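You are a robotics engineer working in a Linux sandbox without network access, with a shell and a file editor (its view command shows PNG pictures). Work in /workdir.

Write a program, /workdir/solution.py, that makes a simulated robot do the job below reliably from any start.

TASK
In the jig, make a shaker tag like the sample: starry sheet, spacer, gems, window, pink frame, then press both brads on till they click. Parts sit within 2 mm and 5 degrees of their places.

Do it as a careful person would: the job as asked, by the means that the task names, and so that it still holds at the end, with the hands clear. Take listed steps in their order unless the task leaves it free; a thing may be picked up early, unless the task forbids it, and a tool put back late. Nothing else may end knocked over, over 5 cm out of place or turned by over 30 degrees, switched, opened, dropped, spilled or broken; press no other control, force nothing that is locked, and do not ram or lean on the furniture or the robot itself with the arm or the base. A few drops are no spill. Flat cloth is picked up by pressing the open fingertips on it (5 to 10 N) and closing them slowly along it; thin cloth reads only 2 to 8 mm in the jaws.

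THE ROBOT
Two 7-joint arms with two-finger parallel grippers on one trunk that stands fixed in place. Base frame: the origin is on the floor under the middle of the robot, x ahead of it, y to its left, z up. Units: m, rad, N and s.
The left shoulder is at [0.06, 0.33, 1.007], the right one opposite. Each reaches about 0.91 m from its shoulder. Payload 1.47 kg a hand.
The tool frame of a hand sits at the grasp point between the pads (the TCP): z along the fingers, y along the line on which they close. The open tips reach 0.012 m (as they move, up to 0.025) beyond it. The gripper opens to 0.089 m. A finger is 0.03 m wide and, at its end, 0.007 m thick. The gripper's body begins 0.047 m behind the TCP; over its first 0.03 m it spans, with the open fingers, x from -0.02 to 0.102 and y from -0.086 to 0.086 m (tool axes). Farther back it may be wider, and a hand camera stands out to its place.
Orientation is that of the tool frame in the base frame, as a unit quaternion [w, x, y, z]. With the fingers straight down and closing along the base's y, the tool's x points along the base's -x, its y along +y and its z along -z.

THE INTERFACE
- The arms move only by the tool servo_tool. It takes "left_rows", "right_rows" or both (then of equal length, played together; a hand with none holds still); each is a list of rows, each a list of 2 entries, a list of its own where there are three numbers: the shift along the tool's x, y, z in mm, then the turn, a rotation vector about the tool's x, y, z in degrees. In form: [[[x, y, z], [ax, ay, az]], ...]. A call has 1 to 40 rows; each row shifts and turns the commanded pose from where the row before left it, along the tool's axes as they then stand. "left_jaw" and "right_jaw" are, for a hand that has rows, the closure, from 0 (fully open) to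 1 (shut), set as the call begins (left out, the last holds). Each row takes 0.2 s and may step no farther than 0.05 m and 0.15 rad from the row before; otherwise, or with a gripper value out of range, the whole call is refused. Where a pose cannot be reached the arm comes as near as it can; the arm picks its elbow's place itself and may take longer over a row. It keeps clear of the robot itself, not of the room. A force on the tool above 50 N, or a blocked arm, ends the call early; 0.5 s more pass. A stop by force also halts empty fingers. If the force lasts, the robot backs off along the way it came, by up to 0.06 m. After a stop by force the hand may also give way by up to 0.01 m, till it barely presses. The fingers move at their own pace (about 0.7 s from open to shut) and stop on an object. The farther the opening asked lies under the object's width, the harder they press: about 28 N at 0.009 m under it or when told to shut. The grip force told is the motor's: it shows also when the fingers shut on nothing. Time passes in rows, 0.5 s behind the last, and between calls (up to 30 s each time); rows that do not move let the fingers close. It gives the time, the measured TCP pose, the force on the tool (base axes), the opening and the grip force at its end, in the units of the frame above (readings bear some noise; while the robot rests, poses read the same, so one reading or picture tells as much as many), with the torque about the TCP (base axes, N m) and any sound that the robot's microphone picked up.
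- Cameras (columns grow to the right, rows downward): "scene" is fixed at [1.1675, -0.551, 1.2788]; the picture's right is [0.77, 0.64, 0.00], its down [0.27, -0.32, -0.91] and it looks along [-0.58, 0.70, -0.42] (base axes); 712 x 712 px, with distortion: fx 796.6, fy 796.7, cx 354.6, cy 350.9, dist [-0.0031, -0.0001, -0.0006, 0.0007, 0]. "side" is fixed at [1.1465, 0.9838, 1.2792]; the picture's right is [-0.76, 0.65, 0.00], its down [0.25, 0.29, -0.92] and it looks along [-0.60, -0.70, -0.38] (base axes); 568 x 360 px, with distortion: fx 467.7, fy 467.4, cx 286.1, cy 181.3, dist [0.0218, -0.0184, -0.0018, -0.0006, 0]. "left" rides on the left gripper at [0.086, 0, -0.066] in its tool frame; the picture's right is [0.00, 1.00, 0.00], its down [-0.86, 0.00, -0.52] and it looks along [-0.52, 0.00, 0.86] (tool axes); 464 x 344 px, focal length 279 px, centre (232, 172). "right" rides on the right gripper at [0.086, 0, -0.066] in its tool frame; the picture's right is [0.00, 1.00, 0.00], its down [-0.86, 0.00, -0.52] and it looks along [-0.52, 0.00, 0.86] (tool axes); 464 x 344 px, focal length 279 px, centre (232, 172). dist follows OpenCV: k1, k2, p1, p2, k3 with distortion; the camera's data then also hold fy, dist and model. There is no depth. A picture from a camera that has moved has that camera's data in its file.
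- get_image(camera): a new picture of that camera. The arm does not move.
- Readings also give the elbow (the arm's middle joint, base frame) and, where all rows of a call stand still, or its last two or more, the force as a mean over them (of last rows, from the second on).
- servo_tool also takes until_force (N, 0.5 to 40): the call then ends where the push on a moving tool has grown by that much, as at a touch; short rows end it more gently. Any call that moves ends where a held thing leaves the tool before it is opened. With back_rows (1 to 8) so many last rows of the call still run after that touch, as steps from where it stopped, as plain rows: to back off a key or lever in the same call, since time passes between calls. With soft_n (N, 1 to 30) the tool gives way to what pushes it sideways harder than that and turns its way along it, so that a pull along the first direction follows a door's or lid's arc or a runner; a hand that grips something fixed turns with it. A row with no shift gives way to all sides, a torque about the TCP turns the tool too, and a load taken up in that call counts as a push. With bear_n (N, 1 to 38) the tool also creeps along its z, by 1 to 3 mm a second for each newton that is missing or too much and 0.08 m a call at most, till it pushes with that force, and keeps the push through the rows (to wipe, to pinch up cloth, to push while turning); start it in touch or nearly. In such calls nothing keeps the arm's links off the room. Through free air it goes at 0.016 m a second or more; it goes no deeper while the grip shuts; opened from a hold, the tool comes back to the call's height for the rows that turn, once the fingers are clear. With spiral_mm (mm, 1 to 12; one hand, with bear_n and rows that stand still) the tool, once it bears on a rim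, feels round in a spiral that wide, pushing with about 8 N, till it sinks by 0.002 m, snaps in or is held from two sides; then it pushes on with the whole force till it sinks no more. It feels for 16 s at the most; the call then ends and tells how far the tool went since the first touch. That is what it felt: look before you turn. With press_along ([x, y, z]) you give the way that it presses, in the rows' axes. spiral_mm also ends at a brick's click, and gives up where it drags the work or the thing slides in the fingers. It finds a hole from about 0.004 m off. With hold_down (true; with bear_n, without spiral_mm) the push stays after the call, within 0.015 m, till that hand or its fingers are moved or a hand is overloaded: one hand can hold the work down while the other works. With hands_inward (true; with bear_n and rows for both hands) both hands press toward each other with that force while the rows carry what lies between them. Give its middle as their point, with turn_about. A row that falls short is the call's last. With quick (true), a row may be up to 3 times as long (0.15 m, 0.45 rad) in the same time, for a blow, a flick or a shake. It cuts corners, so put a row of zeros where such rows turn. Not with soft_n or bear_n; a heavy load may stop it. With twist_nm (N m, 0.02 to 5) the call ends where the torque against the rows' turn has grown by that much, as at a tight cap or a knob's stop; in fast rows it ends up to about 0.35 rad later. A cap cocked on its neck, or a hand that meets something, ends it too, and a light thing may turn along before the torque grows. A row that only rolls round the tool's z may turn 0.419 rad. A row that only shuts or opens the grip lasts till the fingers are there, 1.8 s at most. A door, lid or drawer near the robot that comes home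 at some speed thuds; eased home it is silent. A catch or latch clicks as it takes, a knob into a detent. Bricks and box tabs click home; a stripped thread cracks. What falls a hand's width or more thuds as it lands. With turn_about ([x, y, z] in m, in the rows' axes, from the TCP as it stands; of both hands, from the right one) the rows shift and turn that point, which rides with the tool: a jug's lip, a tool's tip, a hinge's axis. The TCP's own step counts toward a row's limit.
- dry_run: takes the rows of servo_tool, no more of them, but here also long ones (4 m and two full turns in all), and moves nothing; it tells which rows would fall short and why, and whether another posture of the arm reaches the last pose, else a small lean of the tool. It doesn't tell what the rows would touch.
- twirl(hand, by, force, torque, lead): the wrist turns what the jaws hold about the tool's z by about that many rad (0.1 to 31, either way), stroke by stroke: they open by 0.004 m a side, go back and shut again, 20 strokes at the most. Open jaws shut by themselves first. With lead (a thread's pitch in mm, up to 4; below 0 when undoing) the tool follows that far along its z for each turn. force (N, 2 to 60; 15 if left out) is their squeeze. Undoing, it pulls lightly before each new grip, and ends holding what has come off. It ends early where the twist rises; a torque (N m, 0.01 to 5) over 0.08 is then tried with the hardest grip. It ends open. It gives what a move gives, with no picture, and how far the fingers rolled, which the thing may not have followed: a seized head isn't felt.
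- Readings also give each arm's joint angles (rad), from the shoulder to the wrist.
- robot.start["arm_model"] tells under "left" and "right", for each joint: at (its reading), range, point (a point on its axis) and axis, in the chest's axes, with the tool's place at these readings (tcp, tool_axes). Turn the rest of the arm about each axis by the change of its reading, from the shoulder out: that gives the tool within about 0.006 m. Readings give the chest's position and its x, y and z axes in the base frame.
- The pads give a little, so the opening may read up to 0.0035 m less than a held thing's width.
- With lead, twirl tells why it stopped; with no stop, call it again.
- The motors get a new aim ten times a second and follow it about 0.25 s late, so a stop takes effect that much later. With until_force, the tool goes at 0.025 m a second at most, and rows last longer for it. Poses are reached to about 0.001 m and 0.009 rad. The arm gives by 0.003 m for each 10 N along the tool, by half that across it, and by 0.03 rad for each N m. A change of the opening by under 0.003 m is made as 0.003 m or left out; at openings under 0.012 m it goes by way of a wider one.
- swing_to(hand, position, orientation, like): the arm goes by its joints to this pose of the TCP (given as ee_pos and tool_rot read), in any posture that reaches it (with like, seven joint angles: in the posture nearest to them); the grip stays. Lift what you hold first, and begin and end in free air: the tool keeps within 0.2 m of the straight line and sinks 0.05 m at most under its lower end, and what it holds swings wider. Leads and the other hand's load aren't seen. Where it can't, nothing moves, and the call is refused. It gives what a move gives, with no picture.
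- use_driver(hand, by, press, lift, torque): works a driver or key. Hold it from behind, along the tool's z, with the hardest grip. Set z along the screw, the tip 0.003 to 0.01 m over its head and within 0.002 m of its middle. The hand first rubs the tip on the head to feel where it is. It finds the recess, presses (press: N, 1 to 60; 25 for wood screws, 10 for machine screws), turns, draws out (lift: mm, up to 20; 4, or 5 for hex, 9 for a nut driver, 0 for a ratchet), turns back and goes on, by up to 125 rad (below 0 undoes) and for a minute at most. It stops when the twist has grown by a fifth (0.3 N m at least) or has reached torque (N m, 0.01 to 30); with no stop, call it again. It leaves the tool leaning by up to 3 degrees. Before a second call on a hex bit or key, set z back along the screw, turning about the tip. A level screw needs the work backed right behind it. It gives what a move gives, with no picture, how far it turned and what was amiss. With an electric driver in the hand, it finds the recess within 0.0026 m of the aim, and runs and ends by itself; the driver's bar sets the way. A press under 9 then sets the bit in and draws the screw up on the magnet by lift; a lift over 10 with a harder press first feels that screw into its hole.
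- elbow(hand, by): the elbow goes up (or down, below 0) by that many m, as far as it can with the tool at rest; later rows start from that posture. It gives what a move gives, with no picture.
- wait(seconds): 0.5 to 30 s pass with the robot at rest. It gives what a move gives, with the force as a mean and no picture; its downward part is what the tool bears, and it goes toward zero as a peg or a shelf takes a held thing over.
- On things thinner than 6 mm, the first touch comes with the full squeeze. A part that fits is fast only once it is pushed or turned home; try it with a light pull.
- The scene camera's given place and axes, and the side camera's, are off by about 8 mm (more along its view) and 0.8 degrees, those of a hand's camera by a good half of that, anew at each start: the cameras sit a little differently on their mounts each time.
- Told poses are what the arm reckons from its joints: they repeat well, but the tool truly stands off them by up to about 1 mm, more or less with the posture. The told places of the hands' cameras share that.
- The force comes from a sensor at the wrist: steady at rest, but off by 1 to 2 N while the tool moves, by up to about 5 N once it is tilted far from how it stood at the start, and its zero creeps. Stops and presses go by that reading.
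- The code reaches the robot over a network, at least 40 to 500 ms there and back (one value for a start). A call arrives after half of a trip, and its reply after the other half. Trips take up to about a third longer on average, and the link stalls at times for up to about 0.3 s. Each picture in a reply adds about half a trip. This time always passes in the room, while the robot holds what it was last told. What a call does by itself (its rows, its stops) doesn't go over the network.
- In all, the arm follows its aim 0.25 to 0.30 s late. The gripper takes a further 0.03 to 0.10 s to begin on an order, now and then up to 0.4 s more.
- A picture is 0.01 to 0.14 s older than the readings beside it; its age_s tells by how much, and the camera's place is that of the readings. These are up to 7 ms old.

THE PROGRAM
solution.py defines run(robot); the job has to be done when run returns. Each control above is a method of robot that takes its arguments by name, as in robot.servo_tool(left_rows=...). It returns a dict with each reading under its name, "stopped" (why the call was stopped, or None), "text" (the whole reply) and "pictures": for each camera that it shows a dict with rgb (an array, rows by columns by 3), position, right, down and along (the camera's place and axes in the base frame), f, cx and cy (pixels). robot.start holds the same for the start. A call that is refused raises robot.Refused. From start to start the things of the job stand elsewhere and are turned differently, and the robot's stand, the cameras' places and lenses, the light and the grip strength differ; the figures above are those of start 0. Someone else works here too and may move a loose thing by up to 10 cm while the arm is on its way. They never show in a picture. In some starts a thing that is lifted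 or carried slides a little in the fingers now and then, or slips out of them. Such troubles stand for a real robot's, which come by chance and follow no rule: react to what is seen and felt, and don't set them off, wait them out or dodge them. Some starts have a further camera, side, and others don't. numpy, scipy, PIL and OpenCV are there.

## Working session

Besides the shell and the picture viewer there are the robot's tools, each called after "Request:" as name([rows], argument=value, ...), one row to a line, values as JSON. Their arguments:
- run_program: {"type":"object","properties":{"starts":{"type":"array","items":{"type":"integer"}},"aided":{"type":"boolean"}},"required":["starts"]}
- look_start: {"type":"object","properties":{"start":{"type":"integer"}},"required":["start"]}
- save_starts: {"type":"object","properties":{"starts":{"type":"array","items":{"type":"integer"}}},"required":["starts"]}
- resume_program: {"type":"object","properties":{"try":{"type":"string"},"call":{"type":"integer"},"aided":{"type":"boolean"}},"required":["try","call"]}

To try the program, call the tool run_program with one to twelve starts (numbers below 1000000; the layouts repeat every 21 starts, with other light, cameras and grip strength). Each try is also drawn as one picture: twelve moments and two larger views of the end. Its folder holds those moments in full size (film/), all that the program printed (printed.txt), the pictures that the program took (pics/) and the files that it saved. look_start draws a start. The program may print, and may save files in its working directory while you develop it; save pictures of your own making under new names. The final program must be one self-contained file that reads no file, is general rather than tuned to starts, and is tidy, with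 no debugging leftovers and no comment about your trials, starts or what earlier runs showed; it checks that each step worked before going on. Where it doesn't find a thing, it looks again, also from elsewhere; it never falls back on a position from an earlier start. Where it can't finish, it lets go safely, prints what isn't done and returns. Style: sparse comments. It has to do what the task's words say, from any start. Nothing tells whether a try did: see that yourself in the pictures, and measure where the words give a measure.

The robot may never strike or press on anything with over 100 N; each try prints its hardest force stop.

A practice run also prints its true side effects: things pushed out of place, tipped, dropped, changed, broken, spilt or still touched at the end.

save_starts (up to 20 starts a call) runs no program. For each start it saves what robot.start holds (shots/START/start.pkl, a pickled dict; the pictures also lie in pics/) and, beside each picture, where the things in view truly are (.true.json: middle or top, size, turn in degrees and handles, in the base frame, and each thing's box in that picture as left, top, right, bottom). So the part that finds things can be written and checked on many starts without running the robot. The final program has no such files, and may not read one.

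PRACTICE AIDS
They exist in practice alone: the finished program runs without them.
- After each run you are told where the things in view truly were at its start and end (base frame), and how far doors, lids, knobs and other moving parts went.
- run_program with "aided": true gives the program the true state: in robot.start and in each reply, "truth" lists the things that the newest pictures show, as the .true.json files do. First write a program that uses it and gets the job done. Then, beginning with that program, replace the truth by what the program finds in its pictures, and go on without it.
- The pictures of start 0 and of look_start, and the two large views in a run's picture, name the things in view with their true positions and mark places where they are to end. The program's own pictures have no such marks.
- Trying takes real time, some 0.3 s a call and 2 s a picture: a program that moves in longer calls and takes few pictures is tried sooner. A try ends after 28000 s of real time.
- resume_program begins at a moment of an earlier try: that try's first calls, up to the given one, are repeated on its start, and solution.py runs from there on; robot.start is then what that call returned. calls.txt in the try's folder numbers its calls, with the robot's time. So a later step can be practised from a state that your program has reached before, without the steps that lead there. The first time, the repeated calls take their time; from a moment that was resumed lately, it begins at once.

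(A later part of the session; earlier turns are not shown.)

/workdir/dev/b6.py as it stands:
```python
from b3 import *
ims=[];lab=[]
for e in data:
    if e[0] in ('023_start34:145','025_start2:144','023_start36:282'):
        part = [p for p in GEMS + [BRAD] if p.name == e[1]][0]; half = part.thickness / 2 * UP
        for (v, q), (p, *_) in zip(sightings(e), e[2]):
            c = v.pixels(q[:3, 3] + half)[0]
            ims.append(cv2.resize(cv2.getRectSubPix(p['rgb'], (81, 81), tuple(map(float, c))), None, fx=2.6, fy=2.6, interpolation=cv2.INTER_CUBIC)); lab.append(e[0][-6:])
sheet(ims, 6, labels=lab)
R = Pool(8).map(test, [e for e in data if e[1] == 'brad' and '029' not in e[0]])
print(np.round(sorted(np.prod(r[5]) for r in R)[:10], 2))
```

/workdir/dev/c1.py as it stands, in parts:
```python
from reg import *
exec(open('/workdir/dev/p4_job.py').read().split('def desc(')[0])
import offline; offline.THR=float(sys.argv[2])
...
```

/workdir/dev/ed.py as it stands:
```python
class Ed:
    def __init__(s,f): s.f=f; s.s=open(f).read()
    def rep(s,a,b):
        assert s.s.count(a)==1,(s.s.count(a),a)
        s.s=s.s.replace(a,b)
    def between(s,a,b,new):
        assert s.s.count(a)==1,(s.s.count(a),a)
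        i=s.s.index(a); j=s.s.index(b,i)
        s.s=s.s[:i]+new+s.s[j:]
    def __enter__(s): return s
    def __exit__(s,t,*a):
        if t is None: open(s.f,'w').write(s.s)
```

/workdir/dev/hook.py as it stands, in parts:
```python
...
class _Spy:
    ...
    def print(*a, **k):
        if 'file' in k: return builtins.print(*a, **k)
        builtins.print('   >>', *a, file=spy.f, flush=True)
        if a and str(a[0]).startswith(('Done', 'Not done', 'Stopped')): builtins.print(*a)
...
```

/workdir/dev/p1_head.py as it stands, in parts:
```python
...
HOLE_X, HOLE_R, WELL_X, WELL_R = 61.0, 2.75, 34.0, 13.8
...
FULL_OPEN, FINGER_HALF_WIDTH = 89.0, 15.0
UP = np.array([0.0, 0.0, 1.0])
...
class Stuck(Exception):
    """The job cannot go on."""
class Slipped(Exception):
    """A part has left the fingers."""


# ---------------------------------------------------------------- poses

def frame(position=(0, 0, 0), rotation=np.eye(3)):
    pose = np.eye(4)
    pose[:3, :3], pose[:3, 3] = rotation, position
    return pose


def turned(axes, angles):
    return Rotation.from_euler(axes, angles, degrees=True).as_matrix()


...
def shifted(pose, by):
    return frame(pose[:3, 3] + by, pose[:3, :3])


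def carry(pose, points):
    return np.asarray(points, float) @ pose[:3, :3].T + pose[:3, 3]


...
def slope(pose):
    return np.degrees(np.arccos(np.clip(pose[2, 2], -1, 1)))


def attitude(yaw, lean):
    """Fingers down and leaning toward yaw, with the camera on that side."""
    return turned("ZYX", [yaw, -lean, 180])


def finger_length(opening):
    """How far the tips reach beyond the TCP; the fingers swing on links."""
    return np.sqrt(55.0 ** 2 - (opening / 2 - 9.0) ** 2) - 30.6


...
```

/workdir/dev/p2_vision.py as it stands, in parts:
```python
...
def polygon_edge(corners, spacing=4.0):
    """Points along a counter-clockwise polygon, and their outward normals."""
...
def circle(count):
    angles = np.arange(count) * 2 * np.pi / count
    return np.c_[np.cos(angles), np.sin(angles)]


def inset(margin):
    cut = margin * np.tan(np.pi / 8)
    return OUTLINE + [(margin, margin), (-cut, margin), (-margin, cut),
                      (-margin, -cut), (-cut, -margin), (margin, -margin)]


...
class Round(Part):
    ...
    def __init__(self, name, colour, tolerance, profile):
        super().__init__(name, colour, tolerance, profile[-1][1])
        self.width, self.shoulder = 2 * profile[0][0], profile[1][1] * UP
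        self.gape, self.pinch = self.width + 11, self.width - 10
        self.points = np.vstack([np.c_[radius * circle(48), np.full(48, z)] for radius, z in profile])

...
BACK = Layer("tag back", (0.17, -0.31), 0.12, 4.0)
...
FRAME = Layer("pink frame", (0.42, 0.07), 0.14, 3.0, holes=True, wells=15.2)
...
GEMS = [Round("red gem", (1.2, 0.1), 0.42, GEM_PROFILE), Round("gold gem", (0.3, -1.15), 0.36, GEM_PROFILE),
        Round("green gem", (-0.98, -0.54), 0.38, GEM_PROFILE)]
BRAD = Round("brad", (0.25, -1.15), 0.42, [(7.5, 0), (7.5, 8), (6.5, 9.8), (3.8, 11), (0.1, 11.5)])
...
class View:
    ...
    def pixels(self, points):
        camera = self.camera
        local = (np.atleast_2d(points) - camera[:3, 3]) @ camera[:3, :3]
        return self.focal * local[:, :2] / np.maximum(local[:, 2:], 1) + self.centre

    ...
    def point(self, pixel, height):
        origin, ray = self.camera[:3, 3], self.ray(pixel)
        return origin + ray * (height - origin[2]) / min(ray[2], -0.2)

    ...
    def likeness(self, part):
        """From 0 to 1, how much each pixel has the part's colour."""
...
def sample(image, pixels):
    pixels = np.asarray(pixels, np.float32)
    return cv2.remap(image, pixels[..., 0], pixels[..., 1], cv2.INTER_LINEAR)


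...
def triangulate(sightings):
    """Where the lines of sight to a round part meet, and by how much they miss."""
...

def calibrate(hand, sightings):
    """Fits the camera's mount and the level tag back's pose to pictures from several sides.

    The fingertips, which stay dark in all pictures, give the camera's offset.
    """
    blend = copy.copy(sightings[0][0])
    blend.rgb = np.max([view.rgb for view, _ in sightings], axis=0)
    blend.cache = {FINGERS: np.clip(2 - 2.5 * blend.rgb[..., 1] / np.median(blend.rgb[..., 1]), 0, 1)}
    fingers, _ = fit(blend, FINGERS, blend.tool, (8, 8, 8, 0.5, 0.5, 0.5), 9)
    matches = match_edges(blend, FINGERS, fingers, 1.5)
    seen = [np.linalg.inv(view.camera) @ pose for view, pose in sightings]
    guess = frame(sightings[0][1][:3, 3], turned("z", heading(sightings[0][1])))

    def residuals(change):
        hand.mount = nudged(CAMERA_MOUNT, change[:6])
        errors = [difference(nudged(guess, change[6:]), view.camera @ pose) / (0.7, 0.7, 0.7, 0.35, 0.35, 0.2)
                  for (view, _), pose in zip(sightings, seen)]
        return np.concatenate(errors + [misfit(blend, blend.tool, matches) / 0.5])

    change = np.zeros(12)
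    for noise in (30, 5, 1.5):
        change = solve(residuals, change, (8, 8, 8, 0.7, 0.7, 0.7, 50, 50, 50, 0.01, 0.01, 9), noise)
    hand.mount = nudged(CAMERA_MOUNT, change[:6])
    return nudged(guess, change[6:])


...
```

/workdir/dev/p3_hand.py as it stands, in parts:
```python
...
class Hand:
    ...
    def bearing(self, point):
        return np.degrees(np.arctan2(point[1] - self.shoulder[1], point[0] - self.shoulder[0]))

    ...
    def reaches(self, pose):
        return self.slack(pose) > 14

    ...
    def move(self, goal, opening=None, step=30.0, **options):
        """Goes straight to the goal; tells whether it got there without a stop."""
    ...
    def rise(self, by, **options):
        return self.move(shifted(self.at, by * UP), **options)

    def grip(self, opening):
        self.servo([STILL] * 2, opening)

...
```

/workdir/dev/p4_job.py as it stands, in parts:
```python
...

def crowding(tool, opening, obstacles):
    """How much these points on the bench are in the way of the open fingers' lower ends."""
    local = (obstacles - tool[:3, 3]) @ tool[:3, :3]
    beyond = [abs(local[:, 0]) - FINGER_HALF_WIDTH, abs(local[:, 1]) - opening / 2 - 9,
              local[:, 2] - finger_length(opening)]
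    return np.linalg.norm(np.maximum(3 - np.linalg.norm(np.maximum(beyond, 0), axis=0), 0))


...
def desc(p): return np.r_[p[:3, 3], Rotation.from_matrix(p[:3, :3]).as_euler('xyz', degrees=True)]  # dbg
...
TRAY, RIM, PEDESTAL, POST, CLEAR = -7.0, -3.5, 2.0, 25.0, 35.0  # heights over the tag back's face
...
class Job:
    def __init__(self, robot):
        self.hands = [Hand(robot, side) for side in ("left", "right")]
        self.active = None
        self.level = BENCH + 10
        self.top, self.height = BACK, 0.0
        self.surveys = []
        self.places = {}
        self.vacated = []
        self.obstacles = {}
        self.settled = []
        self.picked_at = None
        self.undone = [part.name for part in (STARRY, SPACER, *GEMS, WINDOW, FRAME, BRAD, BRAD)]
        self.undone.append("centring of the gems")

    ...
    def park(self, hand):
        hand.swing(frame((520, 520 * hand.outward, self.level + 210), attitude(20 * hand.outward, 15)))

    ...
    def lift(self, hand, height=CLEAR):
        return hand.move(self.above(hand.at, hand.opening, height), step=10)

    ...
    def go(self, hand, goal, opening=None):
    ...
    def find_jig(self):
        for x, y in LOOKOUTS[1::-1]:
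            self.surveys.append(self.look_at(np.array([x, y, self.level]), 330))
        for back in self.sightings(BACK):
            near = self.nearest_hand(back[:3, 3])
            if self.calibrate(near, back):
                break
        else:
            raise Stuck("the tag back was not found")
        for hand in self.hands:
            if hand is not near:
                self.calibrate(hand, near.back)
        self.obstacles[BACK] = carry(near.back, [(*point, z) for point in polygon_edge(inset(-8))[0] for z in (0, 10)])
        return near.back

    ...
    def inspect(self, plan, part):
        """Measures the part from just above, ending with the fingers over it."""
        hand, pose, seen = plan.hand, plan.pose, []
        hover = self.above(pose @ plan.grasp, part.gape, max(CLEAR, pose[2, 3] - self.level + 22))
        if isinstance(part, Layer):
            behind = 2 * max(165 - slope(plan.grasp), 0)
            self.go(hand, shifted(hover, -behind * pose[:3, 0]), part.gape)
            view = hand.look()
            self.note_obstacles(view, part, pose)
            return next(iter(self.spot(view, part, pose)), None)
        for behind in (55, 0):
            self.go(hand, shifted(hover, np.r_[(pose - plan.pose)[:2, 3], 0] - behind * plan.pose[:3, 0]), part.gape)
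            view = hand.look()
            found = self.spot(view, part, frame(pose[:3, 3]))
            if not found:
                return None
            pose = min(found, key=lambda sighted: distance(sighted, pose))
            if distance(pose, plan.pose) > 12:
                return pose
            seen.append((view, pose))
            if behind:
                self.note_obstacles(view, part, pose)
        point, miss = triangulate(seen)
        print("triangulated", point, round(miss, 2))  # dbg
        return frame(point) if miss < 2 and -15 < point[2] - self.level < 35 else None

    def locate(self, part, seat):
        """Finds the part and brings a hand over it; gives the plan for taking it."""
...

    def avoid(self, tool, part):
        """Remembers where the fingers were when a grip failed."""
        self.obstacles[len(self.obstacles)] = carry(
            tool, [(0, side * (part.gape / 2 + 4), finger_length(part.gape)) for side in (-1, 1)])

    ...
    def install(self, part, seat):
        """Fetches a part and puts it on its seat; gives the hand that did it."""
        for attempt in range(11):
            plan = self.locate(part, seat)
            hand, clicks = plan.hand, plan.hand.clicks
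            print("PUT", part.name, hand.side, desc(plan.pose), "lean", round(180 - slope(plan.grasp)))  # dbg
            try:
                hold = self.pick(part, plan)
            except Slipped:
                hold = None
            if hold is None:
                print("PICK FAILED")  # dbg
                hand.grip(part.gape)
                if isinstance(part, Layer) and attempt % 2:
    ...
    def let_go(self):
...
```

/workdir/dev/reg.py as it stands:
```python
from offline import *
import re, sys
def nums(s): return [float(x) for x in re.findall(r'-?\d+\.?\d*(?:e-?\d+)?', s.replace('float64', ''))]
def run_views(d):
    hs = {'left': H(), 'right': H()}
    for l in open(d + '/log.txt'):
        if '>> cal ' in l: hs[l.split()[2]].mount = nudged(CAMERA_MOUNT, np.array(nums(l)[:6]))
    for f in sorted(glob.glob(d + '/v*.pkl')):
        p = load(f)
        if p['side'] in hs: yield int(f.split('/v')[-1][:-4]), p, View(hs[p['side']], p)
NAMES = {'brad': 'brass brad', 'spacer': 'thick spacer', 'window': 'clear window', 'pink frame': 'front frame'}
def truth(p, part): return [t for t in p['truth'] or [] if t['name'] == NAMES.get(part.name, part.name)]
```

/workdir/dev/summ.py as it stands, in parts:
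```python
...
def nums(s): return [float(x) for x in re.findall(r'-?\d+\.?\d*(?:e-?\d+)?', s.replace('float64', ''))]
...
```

View /workdir/view/a.png

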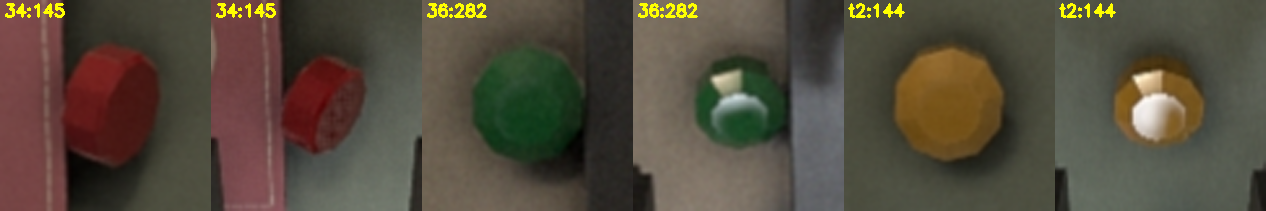

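```bash
cd /workdir && cp dev/p2_vision.py dev/p2_vision.bak3 && cp dev/p4_job.py dev/p4_job.bak3 && cat > /tmp/e3.py <<'EOF'
import sys; sys.path.insert(0, '/workdir/dev')
from ed import Ed
with Ed('/workdir/dev/p2_vision.py') as e:
    e.rep('''def calibrate(hand, sightings):''', '''def silhouette_misfit(view, part, middle, rotations):
    """For each rotation of a round part, its outline's mean square error (mm) and the shift (pixels) that fits."""
    ways, scale = circle(36), view.scale(middle)
    grid = view.pixels(middle) + scale * part.width * np.dstack(np.meshgrid(*[np.linspace(-0.9, 0.9, 121)] * 2))
    mask = (sample(view.likeness(part), grid) > 0.3).astype(np.uint8)
    blobs = cv2.findContours(cv2.morphologyEx(mask, cv2.MORPH_CLOSE, np.ones((9, 9))),
                             cv2.RETR_EXTERNAL, cv2.CHAIN_APPROX_NONE)[0]
    columns, rows = max(blobs, key=cv2.contourArea)[:, 0].T
    models = [view.pixels(carry(frame(middle, rotation), part.points - part.middle)) for rotation in rotations]
    gaps = (grid[rows, columns] @ ways.T).max(axis=0) - (models @ ways.T).max(axis=1)
    fits, errors = np.linalg.lstsq(np.c_[ways, np.ones(len(ways))], gaps.T, rcond=None)[:2]
    return errors / len(ways) / scale ** 2, fits[:2].T


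def toppled(part, sightings):
    """The pose of a round part's middle if it lies on its side or shows a brad's hole, or else None."""
    tilts = (90,) if part is BRAD else (90, 137)
    rotations = [np.eye(3)] + [turned("ZY", [yaw, tilt]) for tilt in tilts for yaw in range(0, 360, 5)]
    middles = [(view, pose[:3, 3] + part.middle) for view, pose in sightings]
    errors, shifts = zip(*(silhouette_misfit(view, part, middle, rotations) for view, middle in middles))
    errors = np.mean(errors, axis=0)
    best = errors.argmin()
    print("posture", np.sqrt(errors[[0, best]]), rotations[best][:, 2])  # dbg
    if errors[best] < min(0.42 * errors[0], 0.3):
        sightings = [(view, frame(view.point(view.pixels(middle)[0] + shift[best], middle[2]) - part.middle))
                     for (view, middle), shift in zip(middles, shifts)]
        return frame(triangulate(sightings)[0] + part.middle, rotations[best])
    hole, face = (np.prod([np.median(sample(view.light, view.pixels(carry(pose, ring))[None]))
                           for view, pose in sightings])
                  for ring in (np.c_[radius * circle(16), np.full(16, part.thickness)] for radius in (1.2, 5)))
    if part is BRAD and hole < 0.33 * face:
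        return frame(triangulate(sightings)[0] + part.middle, turned("y", 180))
    return None


def calibrate(hand, sightings):''')
with Ed('/workdir/dev/p1_head.py') as e:
    e.rep('''        self.width, self.shoulder = 2 * profile[0][0], profile[1][1] * UP
''', '''        self.width, self.shoulder, self.middle = 2 * profile[0][0], profile[1][1] * UP, self.thickness / 2 * UP
''')
EOF
python3 /tmp/e3.py && cd dev && cat > b7.py <<'EOF'
from b3 import *
import io, contextlib
def t(e):
    part = [p for p in GEMS + [BRAD] if p.name == e[1]][0]
    f = io.StringIO()
    with contextlib.redirect_stdout(f): r = toppled(part, sightings(e))
    return e[0], e[1], None if r is None else np.r_[r[:3, 3], r[:3, 2]], nums(f.getvalue())[:2]
R = Pool(8).map(t, data)
for r in R:
    if r[2] is not None or r[3][1] < 0.9 * r[3][0]: print(*r)
EOF
time python3 b7.py
```

```text
Traceback (most recent call last):
  File "/tmp/e3.py", line 41, in <module>
        e.rep('''        self.width, self.shoulder = 2 * profile[0][0], profile[1][1] * UP
        ~~~~~^^^^^^^^^^^^^^^^^^^^^^^^^^^^^^^^^^^^^^^^^^^^^^^^^^^^^^^^^^^^^^^^^^^^^^^^^^^^^
  File "/workdir/dev/ed.py", line 4, in rep
    assert s.s.count(a)==1,(s.s.count(a),a)
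           ^^^^^^^^^^^^^^^
AssertionError: (0, '        self.width, self.shoulder = 2 * profile[0][0], profile[1][1] * UP\n')
python3.13: can't open file '/workdir/b7.py': [Errno 2] No such file or directory

real	0m0.016s
user	0m0.016s
sys	0m0.000s
```

```bash
cd /workdir/dev && python3 - <<'EOF'
from ed import Ed
with Ed('/workdir/dev/p2_vision.py') as e:
    e.rep('''        self.width, self.shoulder = 2 * profile[0][0], profile[1][1] * UP
''', '''        self.width, self.shoulder, self.middle = 2 * profile[0][0], profile[1][1] * UP, self.thickness / 2 * UP
''')
EOF
grep -c "def toppled" p2_vision.py; cat > b7.py <<'EOF'
from b3 import *
import io, contextlib
def t(e):
    part = [p for p in GEMS + [BRAD] if p.name == e[1]][0]
    f = io.StringIO()
    with contextlib.redirect_stdout(f): r = toppled(part, sightings(e))
    return e[0], e[1], None if r is None else np.r_[r[:3, 3], r[:3, 2]], nums(f.getvalue())[:2]
R = Pool(8).map(t, data)
for r in R:
    if r[2] is not None or r[3][1] < 0.9 * r[3][0]: print(*r)
EOF
time python3 b7.py
```

```text
1
022_start34:222 gold gem None [0.5, 0.42]
022_start34:314 green gem None [0.61, 0.45]
022_start35:233 gold gem None [0.45, 0.4]
022_start35:259 gold gem None [0.29, 0.24]
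022_start35:321 green gem None [0.37, 0.33]
022_start35:332 green gem None [0.48, 0.4]
022_start35:343 green gem None [0.49, 0.39]
022_start35:354 green gem None [0.35, 0.31]
022_start35:365 green gem None [0.34, 0.29]
022_start36:136 red gem None [0.4, 0.34]
022_start36:147 red gem None [0.3, 0.25]
022_start36:169 red gem None [0.42, 0.34]
022_start36:180 red gem None [0.4, 0.34]
022_start37:139 red gem None [0.39, 0.35]
022_start37:163 red gem None [0.36, 0.3]
022_start37:174 red gem None [0.34, 0.27]
022_start37:185 red gem None [0.33, 0.29]
023_start34:145 red gem [654.5  179.48 769.89  -0.06   0.68  -0.73] [0.95, 0.55]
023_start34:156 red gem None [0.36, 0.31]
023_start34:167 red gem None [0.27, 0.21]
023_start34:256 gold gem None [0.71, 0.63]
023_start34:322 gold gem None [0.67, 0.47]
023_start34:410 green gem None [0.6, 0.48]
023_start34:550 brad [694.03 -62.23 768.25   0.     0.    -1.  ] [0.2, 0.2]
023_start35:160 red gem None [0.25, 0.19]
023_start35:293 green gem None [0.29, 0.25]
023_start35:628 brad [ 652.11 -211.37  772.28    0.      0.     -1.  ] [0.14, 0.14]
023_start36:139 red gem None [0.3, 0.26]
023_start36:145 red gem None [0.34, 0.27]
023_start36:282 green gem None [0.62, 0.54]
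023_start36:493 brad [684.15 -58.96 771.5    0.     0.    -1.  ] [0.26, 0.26]
023_start36:504 brad [684.84 -58.53 770.77   0.     0.    -1.  ] [0.16, 0.16]
023_start37:145 red gem None [0.29, 0.25]
024_start40:118 red gem None [0.3, 0.26]
024_start43:127 red gem None [0.29, 0.26]
024_start43:179 gold gem None [0.37, 0.33]
024_start45:208 green gem None [0.28, 0.25]
024_start46:130 red gem None [0.26, 0.22]
025_start2:112 red gem None [0.28, 0.25]
025_start2:144 gold gem None [1.02, 0.71]
025_start5:130 red gem None [0.27, 0.24]
026_start2:150 gold gem None [0.98, 0.66]
030_start60:212 green gem None [0.25, 0.22]
029_start52:417 brad [669.37  10.5  768.93   0.71   0.71   0.  ] [0.58, 0.2]
029_start52:427 brad [664.47   5.8  767.23   0.71   0.71   0.  ] [0.73, 0.28]
029_start52:440 brad [663.01   4.93 766.21   1.     0.     0.  ] [0.57, 0.31]
029_start52:456 brad [662.69   5.04 766.76   1.     0.     0.  ] [0.63, 0.32]
029_start52:480 brad [662.86   5.28 766.72   1.     0.     0.  ] [0.62, 0.32]
029_start52:510 brad [664.52   5.09 766.16   1.     0.     0.  ] [0.58, 0.3]
029_start52:539 brad [665.32   5.21 765.65   1.     0.     0.  ] [0.63, 0.31]
029_start52:563 brad [665.32   5.09 765.81   1.     0.     0.  ] [0.59, 0.32]
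029_start52:594 brad [665.49   5.21 767.72   1.     0.     0.  ] [0.6, 0.25]
029_start52:641 brad [665.67   3.89 767.84   0.98   0.17   0.  ] [0.64, 0.31]
029_start52:706 brad [666.34   5.62 765.67   0.98   0.17   0.  ] [0.64, 0.28]
real	0m3.533s
user	0m5.489s
sys	0m1.243s
```

```bash
cd /workdir/dev && sed -i "s/if e\[0\] in (.*):/if e[0] in ('023_start34:156','023_start34:167','023_start34:322'):/; /^R = Pool/,\$d" b6.py && python3 b6.py && python3 - <<'EOF'
from ed import Ed
with Ed('/workdir/dev/p2_vision.py') as e:
    e.rep('''    tilts = (90,) if part is BRAD else (90, 137)
    rotations = [np.eye(3)] + [turned("ZY", [yaw, tilt]) for tilt in tilts for yaw in range(0, 360, 5)]
''', '''    rotations = [np.eye(3)] + [turned("ZY", [yaw, 90]) for yaw in range(0, 360, 5)]
''')
with Ed('/workdir/dev/p4_job.py') as e:
    e.rep('''def crowding(tool, opening, obstacles):
    """How much these points on the bench are in the way of the open fingers' lower ends."""
    local = (obstacles - tool[:3, 3]) @ tool[:3, :3]
    beyond = [abs(local[:, 0]) - FINGER_HALF_WIDTH, abs(local[:, 1]) - opening / 2 - 9,
              local[:, 2] - finger_length(opening)]
    return np.linalg.norm(np.maximum(3 - np.linalg.norm(np.maximum(beyond, 0), axis=0), 0))
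''', '''def nip(part, middle, yaw, lean):
    """The tool pose that has a round part's middle just inside the pads' lowest corner."""
    rotation = attitude(yaw, lean)
    return frame(middle - rotation @ (4.5 - FINGER_HALF_WIDTH, 0, finger_length(part.width) - 4.5), rotation)


def crowding(tool, opening, obstacles):
    """How much these points on the bench are in the way of the open fingers or the gripper's body."""
    x, y, z = ((obstacles - tool[:3, 3]) @ tool[:3, :3]).T
    fingers = [abs(x) - FINGER_HALF_WIDTH, abs(y) - opening / 2 - 9, z - finger_length(opening)]
    body = [abs(x - 41) - 61, abs(y) - 86, z + 47]
    return np.linalg.norm(np.maximum(3 - np.linalg.norm(np.maximum([fingers, body], 0), axis=1), 0))
''')
    e.rep('''        self.vacated = []
''', '''        self.vacated = []
        self.homes = []
        self.disturbed = set()
''')
    e.rep('''        self.obstacles[BACK] = carry(near.back, [(*point, z) for point in polygon_edge(inset(-8))[0] for z in (0, 10)])
''', '''        jig = [(*point, z) for point in polygon_edge(inset(-8))[0] for z in (0, 10)]
        self.obstacles[BACK] = carry(near.back, jig + [(x, 0, POST + 6) for x in (-HOLE_X, HOLE_X)])
''')
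    e.rep('''        point, miss = triangulate(seen)
''', '''        lying = toppled(part, seen) if part in self.disturbed else None
        if lying is not None:
            raise Toppled(lying)
        point, miss = triangulate(seen)
''')
    e.rep('''    def avoid(self, tool, part):''', '''    def plan_turn(self, part, pose):
        """The hand and its poses for taking a toppled part and setting it down as upright as can be."""
        middle, axis = pose[:3, 3], pose[:3, 2]
        yaw = np.degrees(np.arctan2(axis[1], axis[0]))
        yaws = yaw + np.arange(0, 360, 15 if slope(pose) > 135 else 180)
        obstacles, options = np.vstack(list(self.obstacles.values())), []
        for hand in self.hands:
            def usable(tools):
                return [(8 * crowding(tool, part.gape, obstacles) + np.linalg.norm(tool[:3, 3] - middle) / 50, tool)
                        for tool in tools if hand.back is not None
                        and hand.reaches(tool) and hand.reaches(shifted(tool, 45 * UP))]

            takes = usable(nip(part, middle, yaw, lean) for yaw in yaws for lean in range(0, 71, 5)
                           if np.cos(np.radians(yaw - hand.bearing(middle))) > -0.3)
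            puts = usable(nip(part, home + part.middle, hand.bearing(home), lean)
                          for home in self.homes for lean in range(0, 71, 5))
            for (first, take), (second, put) in itertools.product(takes, puts):
                tilt = slope(put @ np.linalg.inv(take) @ pose)
                options.append((max(tilt, 25) + first + second, hand, take, put))
        if not options:
            raise Stuck(f"the {part.name} lies toppled out of reach")
        return min(options, key=lambda option: option[0])[1:]

    def turn_over(self, part, pose):
        """Turns a toppled part about the jaws' closing line and lets it settle where a part once stood."""
        hand, take, put = self.plan_turn(part, pose)
        print("TURN", hand.side, desc(pose), desc(take), desc(put), slope(put @ np.linalg.inv(take) @ pose))  # dbg
        self.places[part] = frame(pose[:3, 3] - part.middle)
        self.go(hand, take, part.gape)
        hand.move(shifted(take, 18 * UP), step=4, until_force=4) and hand.move(take, step=1.2, until_force=3)
        hand.rise(0.5)
        hand.grip(part.pinch)
        self.picked_at = hand.at
        if abs(hand.opening - part.width) < 3 and hand.squeeze > 5:
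            self.go(hand, put)
            hand.move(shifted(put, 12 * UP), step=4, until_force=4) and hand.move(put, step=1, until_force=2)
            self.places[part] = frame(carry(put @ np.linalg.inv(take), pose[:3, 3]) - part.middle)
        else:
            self.avoid(hand.at, part)
        for opening in (hand.opening + 3.5, part.gape):
            hand.grip(opening)
        self.lift(hand)

    def avoid(self, tool, part):''')
    e.rep('''            plan = self.locate(part, seat)
            hand, clicks = plan.hand, plan.hand.clicks
''', '''            if attempt:
                self.disturbed.add(part)
            try:
                plan = self.locate(part, seat)
            except Toppled as found:
                self.turn_over(part, *found.args)
                continue
            if isinstance(part, Round) and part not in self.disturbed:
                self.homes.append(plan.pose[:3, 3])
            hand, clicks = plan.hand, plan.hand.clicks
''')
with Ed('/workdir/dev/p1_head.py') as e:
    e.rep('''    """A part has left the fingers."""
''', '''    """A part has left the fingers."""


class Toppled(Exception):
    """A part was found lying in this pose instead of standing."""
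''')
EOF
sed -n '/def note_obstacles/,/# Picking/p' p4_job.py
```

```text
    def note_obstacles(self, view, part, pose):
        """Remembers what stands near a part."""
        for kind in GEMS + [BRAD]:
            poses = [p for p, _ in find_rounds(view, kind, self.level + TRAY) if distance(p, pose) > 12]
            self.obstacles[kind] = np.vstack([NOWHERE] + [carry(p, kind.points[::4]) for p in poses])
        self.obstacles["ledges"] = ledges(view, part, pose, self.level + RIM) if isinstance(part, Round) else NOWHERE
        if len(self.obstacles["ledges"]): print("LEDGE", len(self.obstacles["ledges"]))  # dbg

    # Picking up
```

View /workdir/view/a.png

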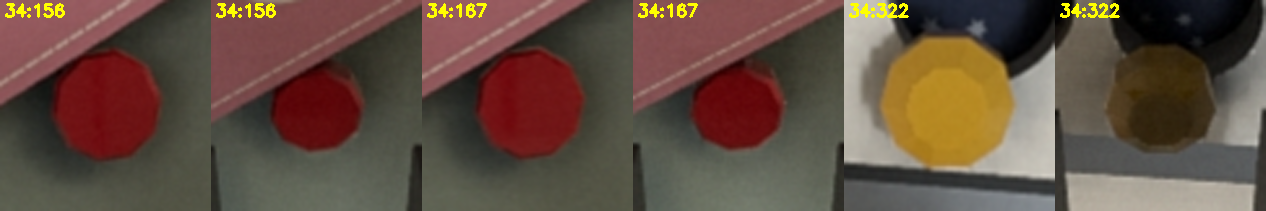

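```bash
cd /workdir/dev && cat > b8.py <<'EOF'
from b3 import *
def t(e):
    part = [p for p in GEMS + [BRAD] if p.name == e[1]][0]; out = []; out2 = []
    for v, q in sightings(e):
        inner, outer = (sample(v.logs, v.pixels(carry(q, np.c_[r * circle(30), np.full(30, z)]))[None])[0] for r, z in ((3.5, 11), (7.2, 9.4)))
        out.append(np.linalg.norm(np.vstack([inner, outer]).std(axis=0)))
        out2.append(np.median(np.linalg.norm(inner - outer, axis=1)))
    return e[0], e[1], np.array(out), np.array(out2)
R = Pool(8).map(t, [e for e in data if e[1] != 'brad'])
for k in (2, 3):
    R.sort(key=lambda r: r[k].max())
    for r in R[:9]: print(*r)
    print()
EOF
python3 b8.py
```

```text
023_start34:173 red gem [0.07 0.12] [0.09 0.07]
022_start35:246 gold gem [0.16 0.15] [0.2  0.22]
024_start38:136 red gem [0.14 0.22] [0.19 0.36]
028_start8:117 red gem [0.23 0.19] [0.25 0.18]
024_start40:150 gold gem [0.18 0.23] [0.25 0.31]
023_start34:156 red gem [0.13 0.24] [0.09 0.08]
024_start49:198 green gem [0.24 0.24] [0.26 0.31]
022_start34:278 green gem [0.25 0.24] [0.26 0.33]
024_start48:161 gold gem [0.17 0.25] [0.25 0.4 ]

023_start34:173 red gem [0.07 0.12] [0.09 0.07]
023_start34:156 red gem [0.13 0.24] [0.09 0.08]
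023_start36:211 gold gem [0.07 0.25] [0.05 0.15]
022_start34:151 red gem [0.13 0.3 ] [0.07 0.18]
023_start34:167 red gem [0.22 0.26] [0.18 0.15]
022_start35:154 red gem [0.17 0.32] [0.05 0.2 ]
023_start34:145 red gem [0.29 0.38] [0.11 0.2 ]
022_start35:246 gold gem [0.16 0.15] [0.2  0.22]
022_start35:233 gold gem [0.2  0.32] [0.23 0.24]
```

```bash
cd /workdir/dev && sed -i "s/if e\[0\] in (.*):/if e[0] in ('023_start36:211','022_start34:151','022_start35:154','022_start35:246','024_start38:136','028_start8:117'):/" b6.py && python3 b6.py
```

```text
(no output)
```

View /workdir/view/a.png

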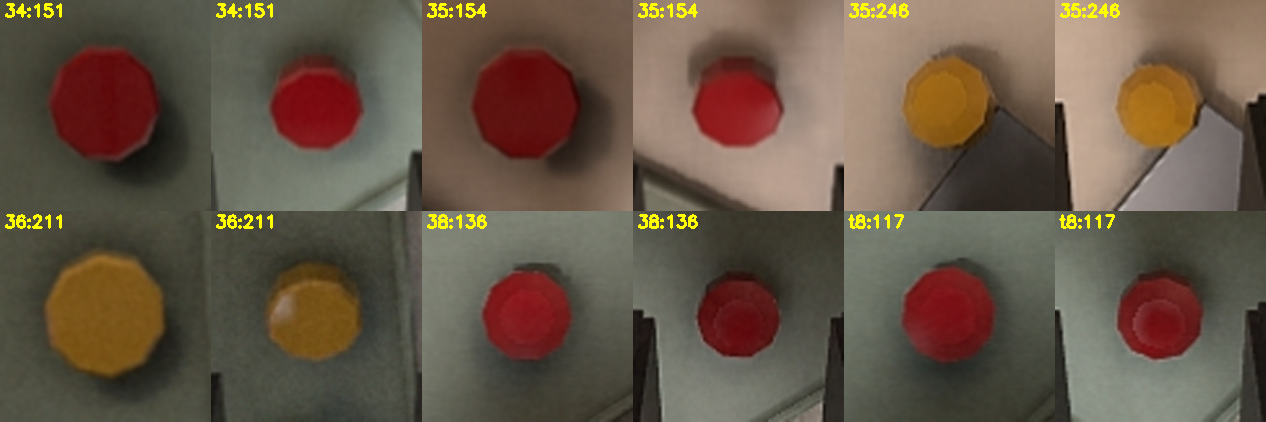

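```bash
cd /workdir/dev && cat > b8.py <<'EOF'
from b3 import *
UPS = ('023_start36:211','022_start34:151','022_start35:154','023_start34:156','023_start34:167','023_start34:173')
def t(e):
    part = [p for p in GEMS + [BRAD] if p.name == e[1]][0]; A = []; B = []; C = []
    for v, q in sightings(e):
        rings = np.array([sample(v.logs, v.pixels(carry(q, np.c_[r * circle(40), np.full(40, 11 - max(r - 5.3, 0) * 0.9)]))[None])[0] for r in (2.3, 4.3, 6.3)])
        A.append(np.median(np.linalg.norm(rings[2] - rings[1], axis=1)))
        B.append(np.median(np.linalg.norm(rings[2] - 2 * rings[1] + rings[0], axis=1)))
        C.append(np.median(np.linalg.norm(rings[2] - rings[1], axis=1)) - np.median(np.linalg.norm(rings[1] - rings[0], axis=1)))
    return e[0] + ('*' if e[0] in UPS else ' '), e[1], np.array(A), np.array(B), np.array(C)
R = Pool(8).map(t, [e for e in data if e[1] != 'brad'])
for k in (2, 3, 4):
    R.sort(key=lambda r: r[k].sum())
    print(' | '.join('%s %.2f %.2f' % (r[0][1:].replace('_start', '_'), *r[k]) for r in R[:16]))
    print()
EOF
python3 b8.py
```

```text
23_34:173* 0.06 0.05 | 23_34:156* 0.05 0.07 | 22_34:151* 0.06 0.09 | 23_36:211* 0.05 0.10 | 22_35:154* 0.07 0.10 | 23_34:145  0.07 0.11 | 22_35:246  0.08 0.11 | 22_35:233  0.09 0.11 | 23_35:280  0.06 0.17 | 22_35:265  0.07 0.17 | 22_35:259  0.10 0.17 | 23_34:167* 0.16 0.11 | 23_35:160  0.09 0.22 | 28_8:117  0.17 0.16 | 24_40:150  0.16 0.17 | 24_38:136  0.13 0.21

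22_35:154* 0.07 0.04 | 23_34:173* 0.07 0.08 | 23_34:156* 0.08 0.10 | 22_35:246  0.08 0.11 | 22_35:233  0.09 0.10 | 22_34:151* 0.11 0.10 | 22_35:265  0.07 0.14 | 22_35:259  0.10 0.13 | 23_35:299  0.12 0.11 | 23_35:160  0.08 0.16 | 23_36:211* 0.09 0.17 | 23_34:313  0.10 0.24 | 23_34:167* 0.21 0.14 | 22_35:343  0.16 0.20 | 23_34:145  0.10 0.26 | 24_40:202  0.12 0.25

25_2:112  0.01 -1.04 | 26_2:118  0.18 -0.96 | 28_8:180  0.12 -0.73 | 24_49:124  0.10 -0.67 | 24_44:112  0.24 -0.78 | 23_34:121  0.24 -0.67 | 22_36:136  -0.10 -0.32 | 23_36:282  0.00 -0.41 | 22_34:127  0.28 -0.69 | 24_41:176  0.14 -0.50 | 28_8:117  0.06 -0.38 | 30_58:144  0.10 -0.42 | 24_38:196  0.02 -0.30 | 23_37:177  0.15 -0.42 | 24_41:228  0.09 -0.35 | 23_36:139  -0.02 -0.24
```

```bash
cd /workdir/dev && python3 - <<'EOF'
import glob, re, numpy as np
rows=[]
for d in sorted(glob.glob('/workdir/runs/02[2-8]_*')+glob.glob('/workdir/runs/030_*')):
    n=0; put=None
    for l in open(d+'/log.txt'):
        if l[:1].isdigit(): n=int(l.split()[0])
        if '>> PUT' in l: put=(n,l.split('PUT ')[1][:9],l.split()[-1])
        if '>> floor' in l and 'gem' in put[1]+'gem'*put[1].startswith('green'):
            w=l.split(); rows.append((float(w[3]),w[2],d[-11:],put))
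rows.sort(); print(len(rows))
for r in rows[:16]: print(*r)
print(np.percentile([r[0] for r in rows],[10,25,50,75,90]))
EOF
```

```text
133
-1.98 True 030_start60 (127, 'red gem l', '0')
-1.49 True 023_start37 (145, 'red gem l', '0')
-1.35 True 022_start35 (154, 'red gem l', '3')
-1.33 True 024_start44 (144, 'gold gem ', '0')
-1.31 True 024_start40 (202, 'green gem', '0')
-1.28 True 023_start34 (173, 'red gem l', '21')
-1.24 True 024_start40 (118, 'red gem l', '0')
-1.13 True 023_start34 (322, 'gold gem ', '3')
-1.11 True /025_start3 (118, 'red gem l', '3')
-1.05 True 030_start60 (212, 'green gem', '0')
-1.02 True 023_start37 (121, 'red gem l', '0')
-0.9 True 023_start35 (197, 'gold gem ', '0')
-0.88 True 024_start46 (177, 'gold gem ', '0')
-0.87 True 022_start34 (231, 'gold gem ', '3')
-0.87 True 024_start49 (161, 'gold gem ', '6')
-0.79 True 022_start34 (183, 'gold gem ', '6')
[-0.87  -0.53   0.04   0.64   4.104]
```

```bash
cd /workdir/dev && cat > b8.py <<'EOF'
from b3 import *
UPS = ('023_start36:211','022_start34:151','022_start35:154','023_start34:156','023_start34:167','023_start34:173','023_start34:145')
def t(e):
    part = [p for p in GEMS + [BRAD] if p.name == e[1]][0]; F = [[] for _ in range(4)]
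    for v, q in sightings(e):
        g = np.log(v.rgb.sum(axis=2) + 20)
        radii = np.arange(2.5, 7.6, 0.5)
        P = np.array([sample(g, v.pixels(carry(q, np.c_[r * circle(48), np.full(48, 11 - max(r - 5.3, 0) * 0.9)]))[None])[0] for r in radii]).reshape(len(radii), 12, 4).mean(axis=2)
        d = abs(P[3:] - P[:-3])
        F[0].append(np.median(abs(P[7] - P[3])))
        F[1].append(np.median(d[2:6].max(axis=0)))
        F[2].append(np.percentile(d[2:6].max(axis=0), 30))
        dd = P[2:] - P[:-2]
        F[3].append(np.median(np.ptp(dd[1:7], axis=0)))
    return e[0] + ('*' if e[0] in UPS else ' '), e[1], *map(np.array, F)
R = Pool(8).map(t, [e for e in data if e[1] != 'brad'])
for k in (2, 3, 4, 5):
    R.sort(key=lambda r: r[k].sum())
    print(' | '.join('%s %.0f %.0f' % (r[0][1:].replace('_start', '_'), *(1000 * r[k])) for r in R[:13]))
    print()
EOF
python3 b8.py
```

```text
23_34:173* 9 9 | 23_34:156* 15 12 | 22_35:246  19 9 | 23_36:211* 14 14 | 22_34:151* 15 16 | 22_35:233  25 7 | 22_35:259  9 34 | 22_35:154* 14 31 | 22_35:265  11 38 | 23_34:145* 21 29 | 23_35:280  26 31 | 23_34:167* 49 19 | 22_37:163  20 53

23_34:173* 18 18 | 23_34:156* 19 20 | 23_36:211* 19 21 | 22_34:151* 22 26 | 22_35:154* 22 27 | 22_35:246  28 21 | 22_35:259  12 45 | 22_35:233  34 22 | 22_35:265  15 50 | 23_34:167* 48 28 | 23_34:145* 28 61 | 23_35:280  50 48 | 23_35:299  36 72

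23_34:173* 13 13 | 23_34:156* 15 16 | 22_35:233  20 13 | 22_35:154* 16 18 | 22_35:246  20 16 | 23_36:211* 16 21 | 22_35:259  8 33 | 22_35:265  11 33 | 22_34:151* 22 25 | 23_34:167* 26 21 | 23_34:145* 21 42 | 23_35:280  35 37 | 24_40:150  31 54

22_35:154* 26 12 | 23_34:173* 19 22 | 22_35:233  32 12 | 23_34:156* 24 25 | 22_35:259  17 33 | 22_35:246  32 22 | 23_36:211* 29 29 | 22_34:151* 29 34 | 22_35:265  14 50 | 23_35:160  34 38 | 23_34:167* 48 41 | 23_35:299  49 51 | 23_34:313  25 77
```

```bash
cd /workdir/dev && python3 - <<'EOF'
from ed import Ed
with Ed('/workdir/dev/p2_vision.py') as e:
    e.between('def toppled(', 'def calibrate(hand', '''def shows_underside(part, sightings):
    """Whether a brad shows its dark hole, or a gem lacks the rim of its top facet."""
    rings = np.vstack([np.c_[radius * circle(48), np.full(48, part.thickness)] for radius in np.arange(1, 7, 0.5)])
    shades = np.array([sample(np.log(view.rgb.sum(axis=2) + 20), view.pixels(carry(pose, rings))[None])
                       for view, pose in sightings]).reshape(len(sightings), -1, 12, 4).mean(axis=3)
    print("underside", np.median(shades[:, 8] - shades[:, 0], axis=1).mean(), np.median(abs(shades[:, 8:] - shades[:, 5:-3]).max(axis=1), axis=1).mean())  # dbg
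    if part is BRAD:
        return np.median(shades[:, 8] - shades[:, 0], axis=1).mean() > 0.45
    return np.median(abs(shades[:, 8:] - shades[:, 5:-3]).max(axis=1), axis=1).mean() < 0.04


def toppled(part, sightings):
    """The pose of a round part's middle if it lies on its side or upside down, or else None."""
    rotations = [np.eye(3)] + [turned("ZY", [yaw, 90]) for yaw in range(0, 360, 5)]
    middles = [(view, pose[:3, 3] + part.middle) for view, pose in sightings]
    errors, shifts = zip(*(silhouette_misfit(view, part, middle, rotations) for view, middle in middles))
    errors = np.mean(errors, axis=0)
    best = errors.argmin()
    print("posture", np.sqrt(errors[[0, best]]), rotations[best][:, 2])  # dbg
    if errors[best] < min(0.42 * errors[0], 0.3):
        sightings = [(view, frame(view.point(view.pixels(middle)[0] + shift[best], middle[2]) - part.middle))
                     for (view, middle), shift in zip(middles, shifts)]
        return frame(triangulate(sightings)[0] + part.middle, rotations[best])
    if shows_underside(part, sightings):
        return frame(triangulate(sightings)[0] + part.middle, turned("y", 180))
    return None


''')
EOF
cat > b7.py <<'EOF'
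from b3 import *
import io, contextlib
def t(e):
    part = [p for p in GEMS + [BRAD] if p.name == e[1]][0]
    f = io.StringIO()
    with contextlib.redirect_stdout(f): r = toppled(part, sightings(e))
    return e[0], e[1], None if r is None else r[2, 2].round(), np.array(nums(f.getvalue().split('underside')[-1])[:2]) * 100
R = [r for r in Pool(8).map(t, data) if '029' not in r[0]]
for r in sorted([r for r in R if r[1] == 'brad'], key=lambda r: -r[3][0])[:7]: print(*r)
for r in sorted([r for r in R if r[1] != 'brad'], key=lambda r: r[3][1])[:15]: print(*r)
EOF
python3 b7.py
cat > res.py <<'EOF'


def run(robot):
    job = Job(robot)
    left, right = job.hands
    for hand in job.hands:
        job.active = hand
        job.lift(hand, CLEAR + 60)
        hand.grip(FULL_OPEN)
        job.park(hand)
    job.active = None
    SETUP(job)
    job.let_go()
    print("Not done", job.undone)
EOF
grep -h ">> cal" ../runs/030_start58/log.txt
```

```text
023_start34:550 brad -1.0 [99.98 10.62]
023_start36:504 brad -1.0 [92.46 11.6 ]
023_start36:493 brad -1.0 [91.81 20.  ]
023_start35:628 brad -1.0 [89.36  8.24]
024_start49:299 brad None [19.02 13.38]
028_start7:304 brad None [18.4  11.93]
024_start44:289 brad None [18.18 11.69]
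023_start34:173 red gem -1.0 [1.04 1.73]
023_start36:211 gold gem -1.0 [-0.31  2.08]
023_start34:156 red gem -1.0 [-0.52  2.11]
022_start34:151 red gem -1.0 [2.46 2.4 ]
022_start35:246 gold gem -1.0 [-2.65  2.44]
022_start35:265 gold gem -1.0 [0.85 2.55]
022_start35:233 gold gem -1.0 [0.09 2.95]
022_start35:154 red gem -1.0 [-2.17  3.11]
022_start35:259 gold gem -1.0 [1.63 3.48]
023_start34:167 red gem None [0.28 4.16]
023_start34:145 red gem None [3.  4.7]
023_start35:299 green gem None [7.66 5.45]
022_start37:163 red gem None [1.36 5.83]
023_start35:160 red gem None [5.38 5.85]
024_start40:150 gold gem None [4.99 7.26]
   >> cal left [ 1.8   0.32 -6.18  0.17  0.17 -0.25] [691.16 170.23 770.9    0.    -0.     0.05] 0
   >> cal right [-3.92  2.57 -5.73 -0.24  0.22 -0.48] [690.68 169.25 770.69   0.    -0.     0.04] 0
```

```bash
cd /workdir/dev && cat > s52.py <<'EOF'
def SETUP(job):
    global BACK
    old, BACK = BACK, FRAME
    job.level = 789
    for hand in job.hands:
        job.calibrate(hand, frame((689, 70, 789)))
    for hand in job.hands:
        hand.back = shifted(hand.back, -19 * UP)
    BACK = old
    back = job.hands[0].back
    job.level, job.top, job.height = back[2, 3], FRAME, 19.0
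    jig = [(*point, z) for point in polygon_edge(inset(-8))[0] for z in (0, 10)]
    job.obstacles[BACK] = carry(back, jig + [(x, 0, POST + 6) for x in (-HOLE_X, HOLE_X)])
    job.homes = [np.array(p, float) for p in ((589, 256, 763), (695, 226, 763), (642, 241, 763), (676, -269, 763), (736, -269, 763))]
    job.settled = [carry(back, (x, 0, z)) for x, z in ((34, 8), (0, 8), (-34, 8), (61, 25))]
    job.disturbed = {BRAD}; job.places[BRAD] = frame((669, 10, 760)); job.undone = ['brad']
    try:
        job.install(BRAD, (-HOLE_X, 0, 19.0))
    except Stuck as e: print('Stopped', e)
EOF
cat p1_head.py p2_vision.py p3_hand.py p4_job.py res.py s52.py hook.py > ../solution.py; cat lg.sh
```

```text
#!/bin/bash
# lg.sh run from to : condensed log between call numbers
awk -v a=${2:-0} -v b=${3:-99999} '{ if ($1 ~ /^[0-9]+$/) n=$1; if (n>=a && n<=b) print }' /workdir/runs/$1/log.txt | sed -E 's/np\.float64//g; s/array//g; s/ q [-0-9. ]+/ /; s/head pan[^]]*]//; s/ +/ /g; s/stopped in row/row/; s/\((left|right) hand\)//' | cut -c1-${W:-170}
```

Request:
resume_program(try="029_start52", call=364)

```text
start 52: the program ran to its end; ended at 686 s after 130 calls; force stops 0; side effects: none; picture: runs/034_start52/film.png
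truly, at the start (base frame, m): starry sheet middle [0.707, -0.196, 0.773], turned -91.0 degrees; thick spacer middle [0.687, 0.398, 0.778], turned -106.0 degrees; clear window middle [0.708, -0.106, 0.773], turned -91.0 degrees; front frame middle [0.662, 0.311, 0.773], turned -106.0 degrees; red gem middle [0.589, 0.256, 0.768], turned -106.0 degrees; gold gem middle [0.695, 0.226, 0.768], turned -106.0 degrees; green gem middle [0.642, 0.241, 0.768], turned -106.0 degrees; brass brad middle [0.676, -0.269, 0.769], turned -91.0 degrees; brass brad middle [0.736, -0.269, 0.769], turned -91.0 degrees; brad tray middle [0.707, -0.181, 0.765], turned -91.0 degrees; tag back middle [0.701, 0.07, 0.78], turned -90.0 degrees; gem tray middle [0.667, 0.326, 0.765], turned -106.0 degrees; tag jig middle [0.695, 0.07, 0.764], turned -90.0 degrees
truly, at the end (base frame, m): starry sheet middle [0.689, 0.07, 0.771], turned -90.0 degrees; thick spacer middle [0.689, 0.07, 0.778], turned -90.0 degrees; clear window middle [0.689, 0.07, 0.785], turned -90.0 degrees; front frame middle [0.689, 0.07, 0.787], turned -90.0 degrees; red gem middle [0.722, 0.069, 0.777], turned -120.0 degrees; gold gem middle [0.689, 0.07, 0.777], turned -120.0 degrees; green gem middle [0.655, 0.07, 0.777], turned -119.0 degrees; brass brad middle [0.75, 0.07, 0.795], turned -69.0 degrees; brass brad middle [0.628, 0.07, 0.795], turned -141.0 degrees; gem tray middle [0.667, 0.326, 0.765], turned -106.0 degrees; paper sheet middle [0.881, 0.605, 0.761], its own corners [[0.86, 0.732, 0.759], [0.757, 0.638, 0.759], [0.902, 0.478, 0.762], [1.005, 0.572, 0.762]], 100% lying open; paper sheet middle [0.884, 0.61, 0.761], its own corners [[0.86, 0.736, 0.759], [0.759, 0.64, 0.759], [0.907, 0.483,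 0.762], [1.009, 0.579, 0.762]], 100% lying open; brad tray middle [0.707, -0.181, 0.765], turned -91.0 degrees
truly, parts that move: cover of the winter card turns from 0 (shut) to 170 (open) degrees: -0 at the start, -0 to -0 on the way, -0 at the end; press cover plate turns from 0 (shut) to 108 (open) degrees: 0 at the start, 0 to 0 on the way, 0 at the end; press bed slides from 0 (shut) to 250 (open) mm: 0 at the start, 0 to 0 on the way, 0 at the end
solution.py:1172: UserWarning: Gimbal lock detected. Setting third angle to zero since it is not possible to uniquely determine all angles.
  self.turn_over(part, *found.args)
Not done []
```

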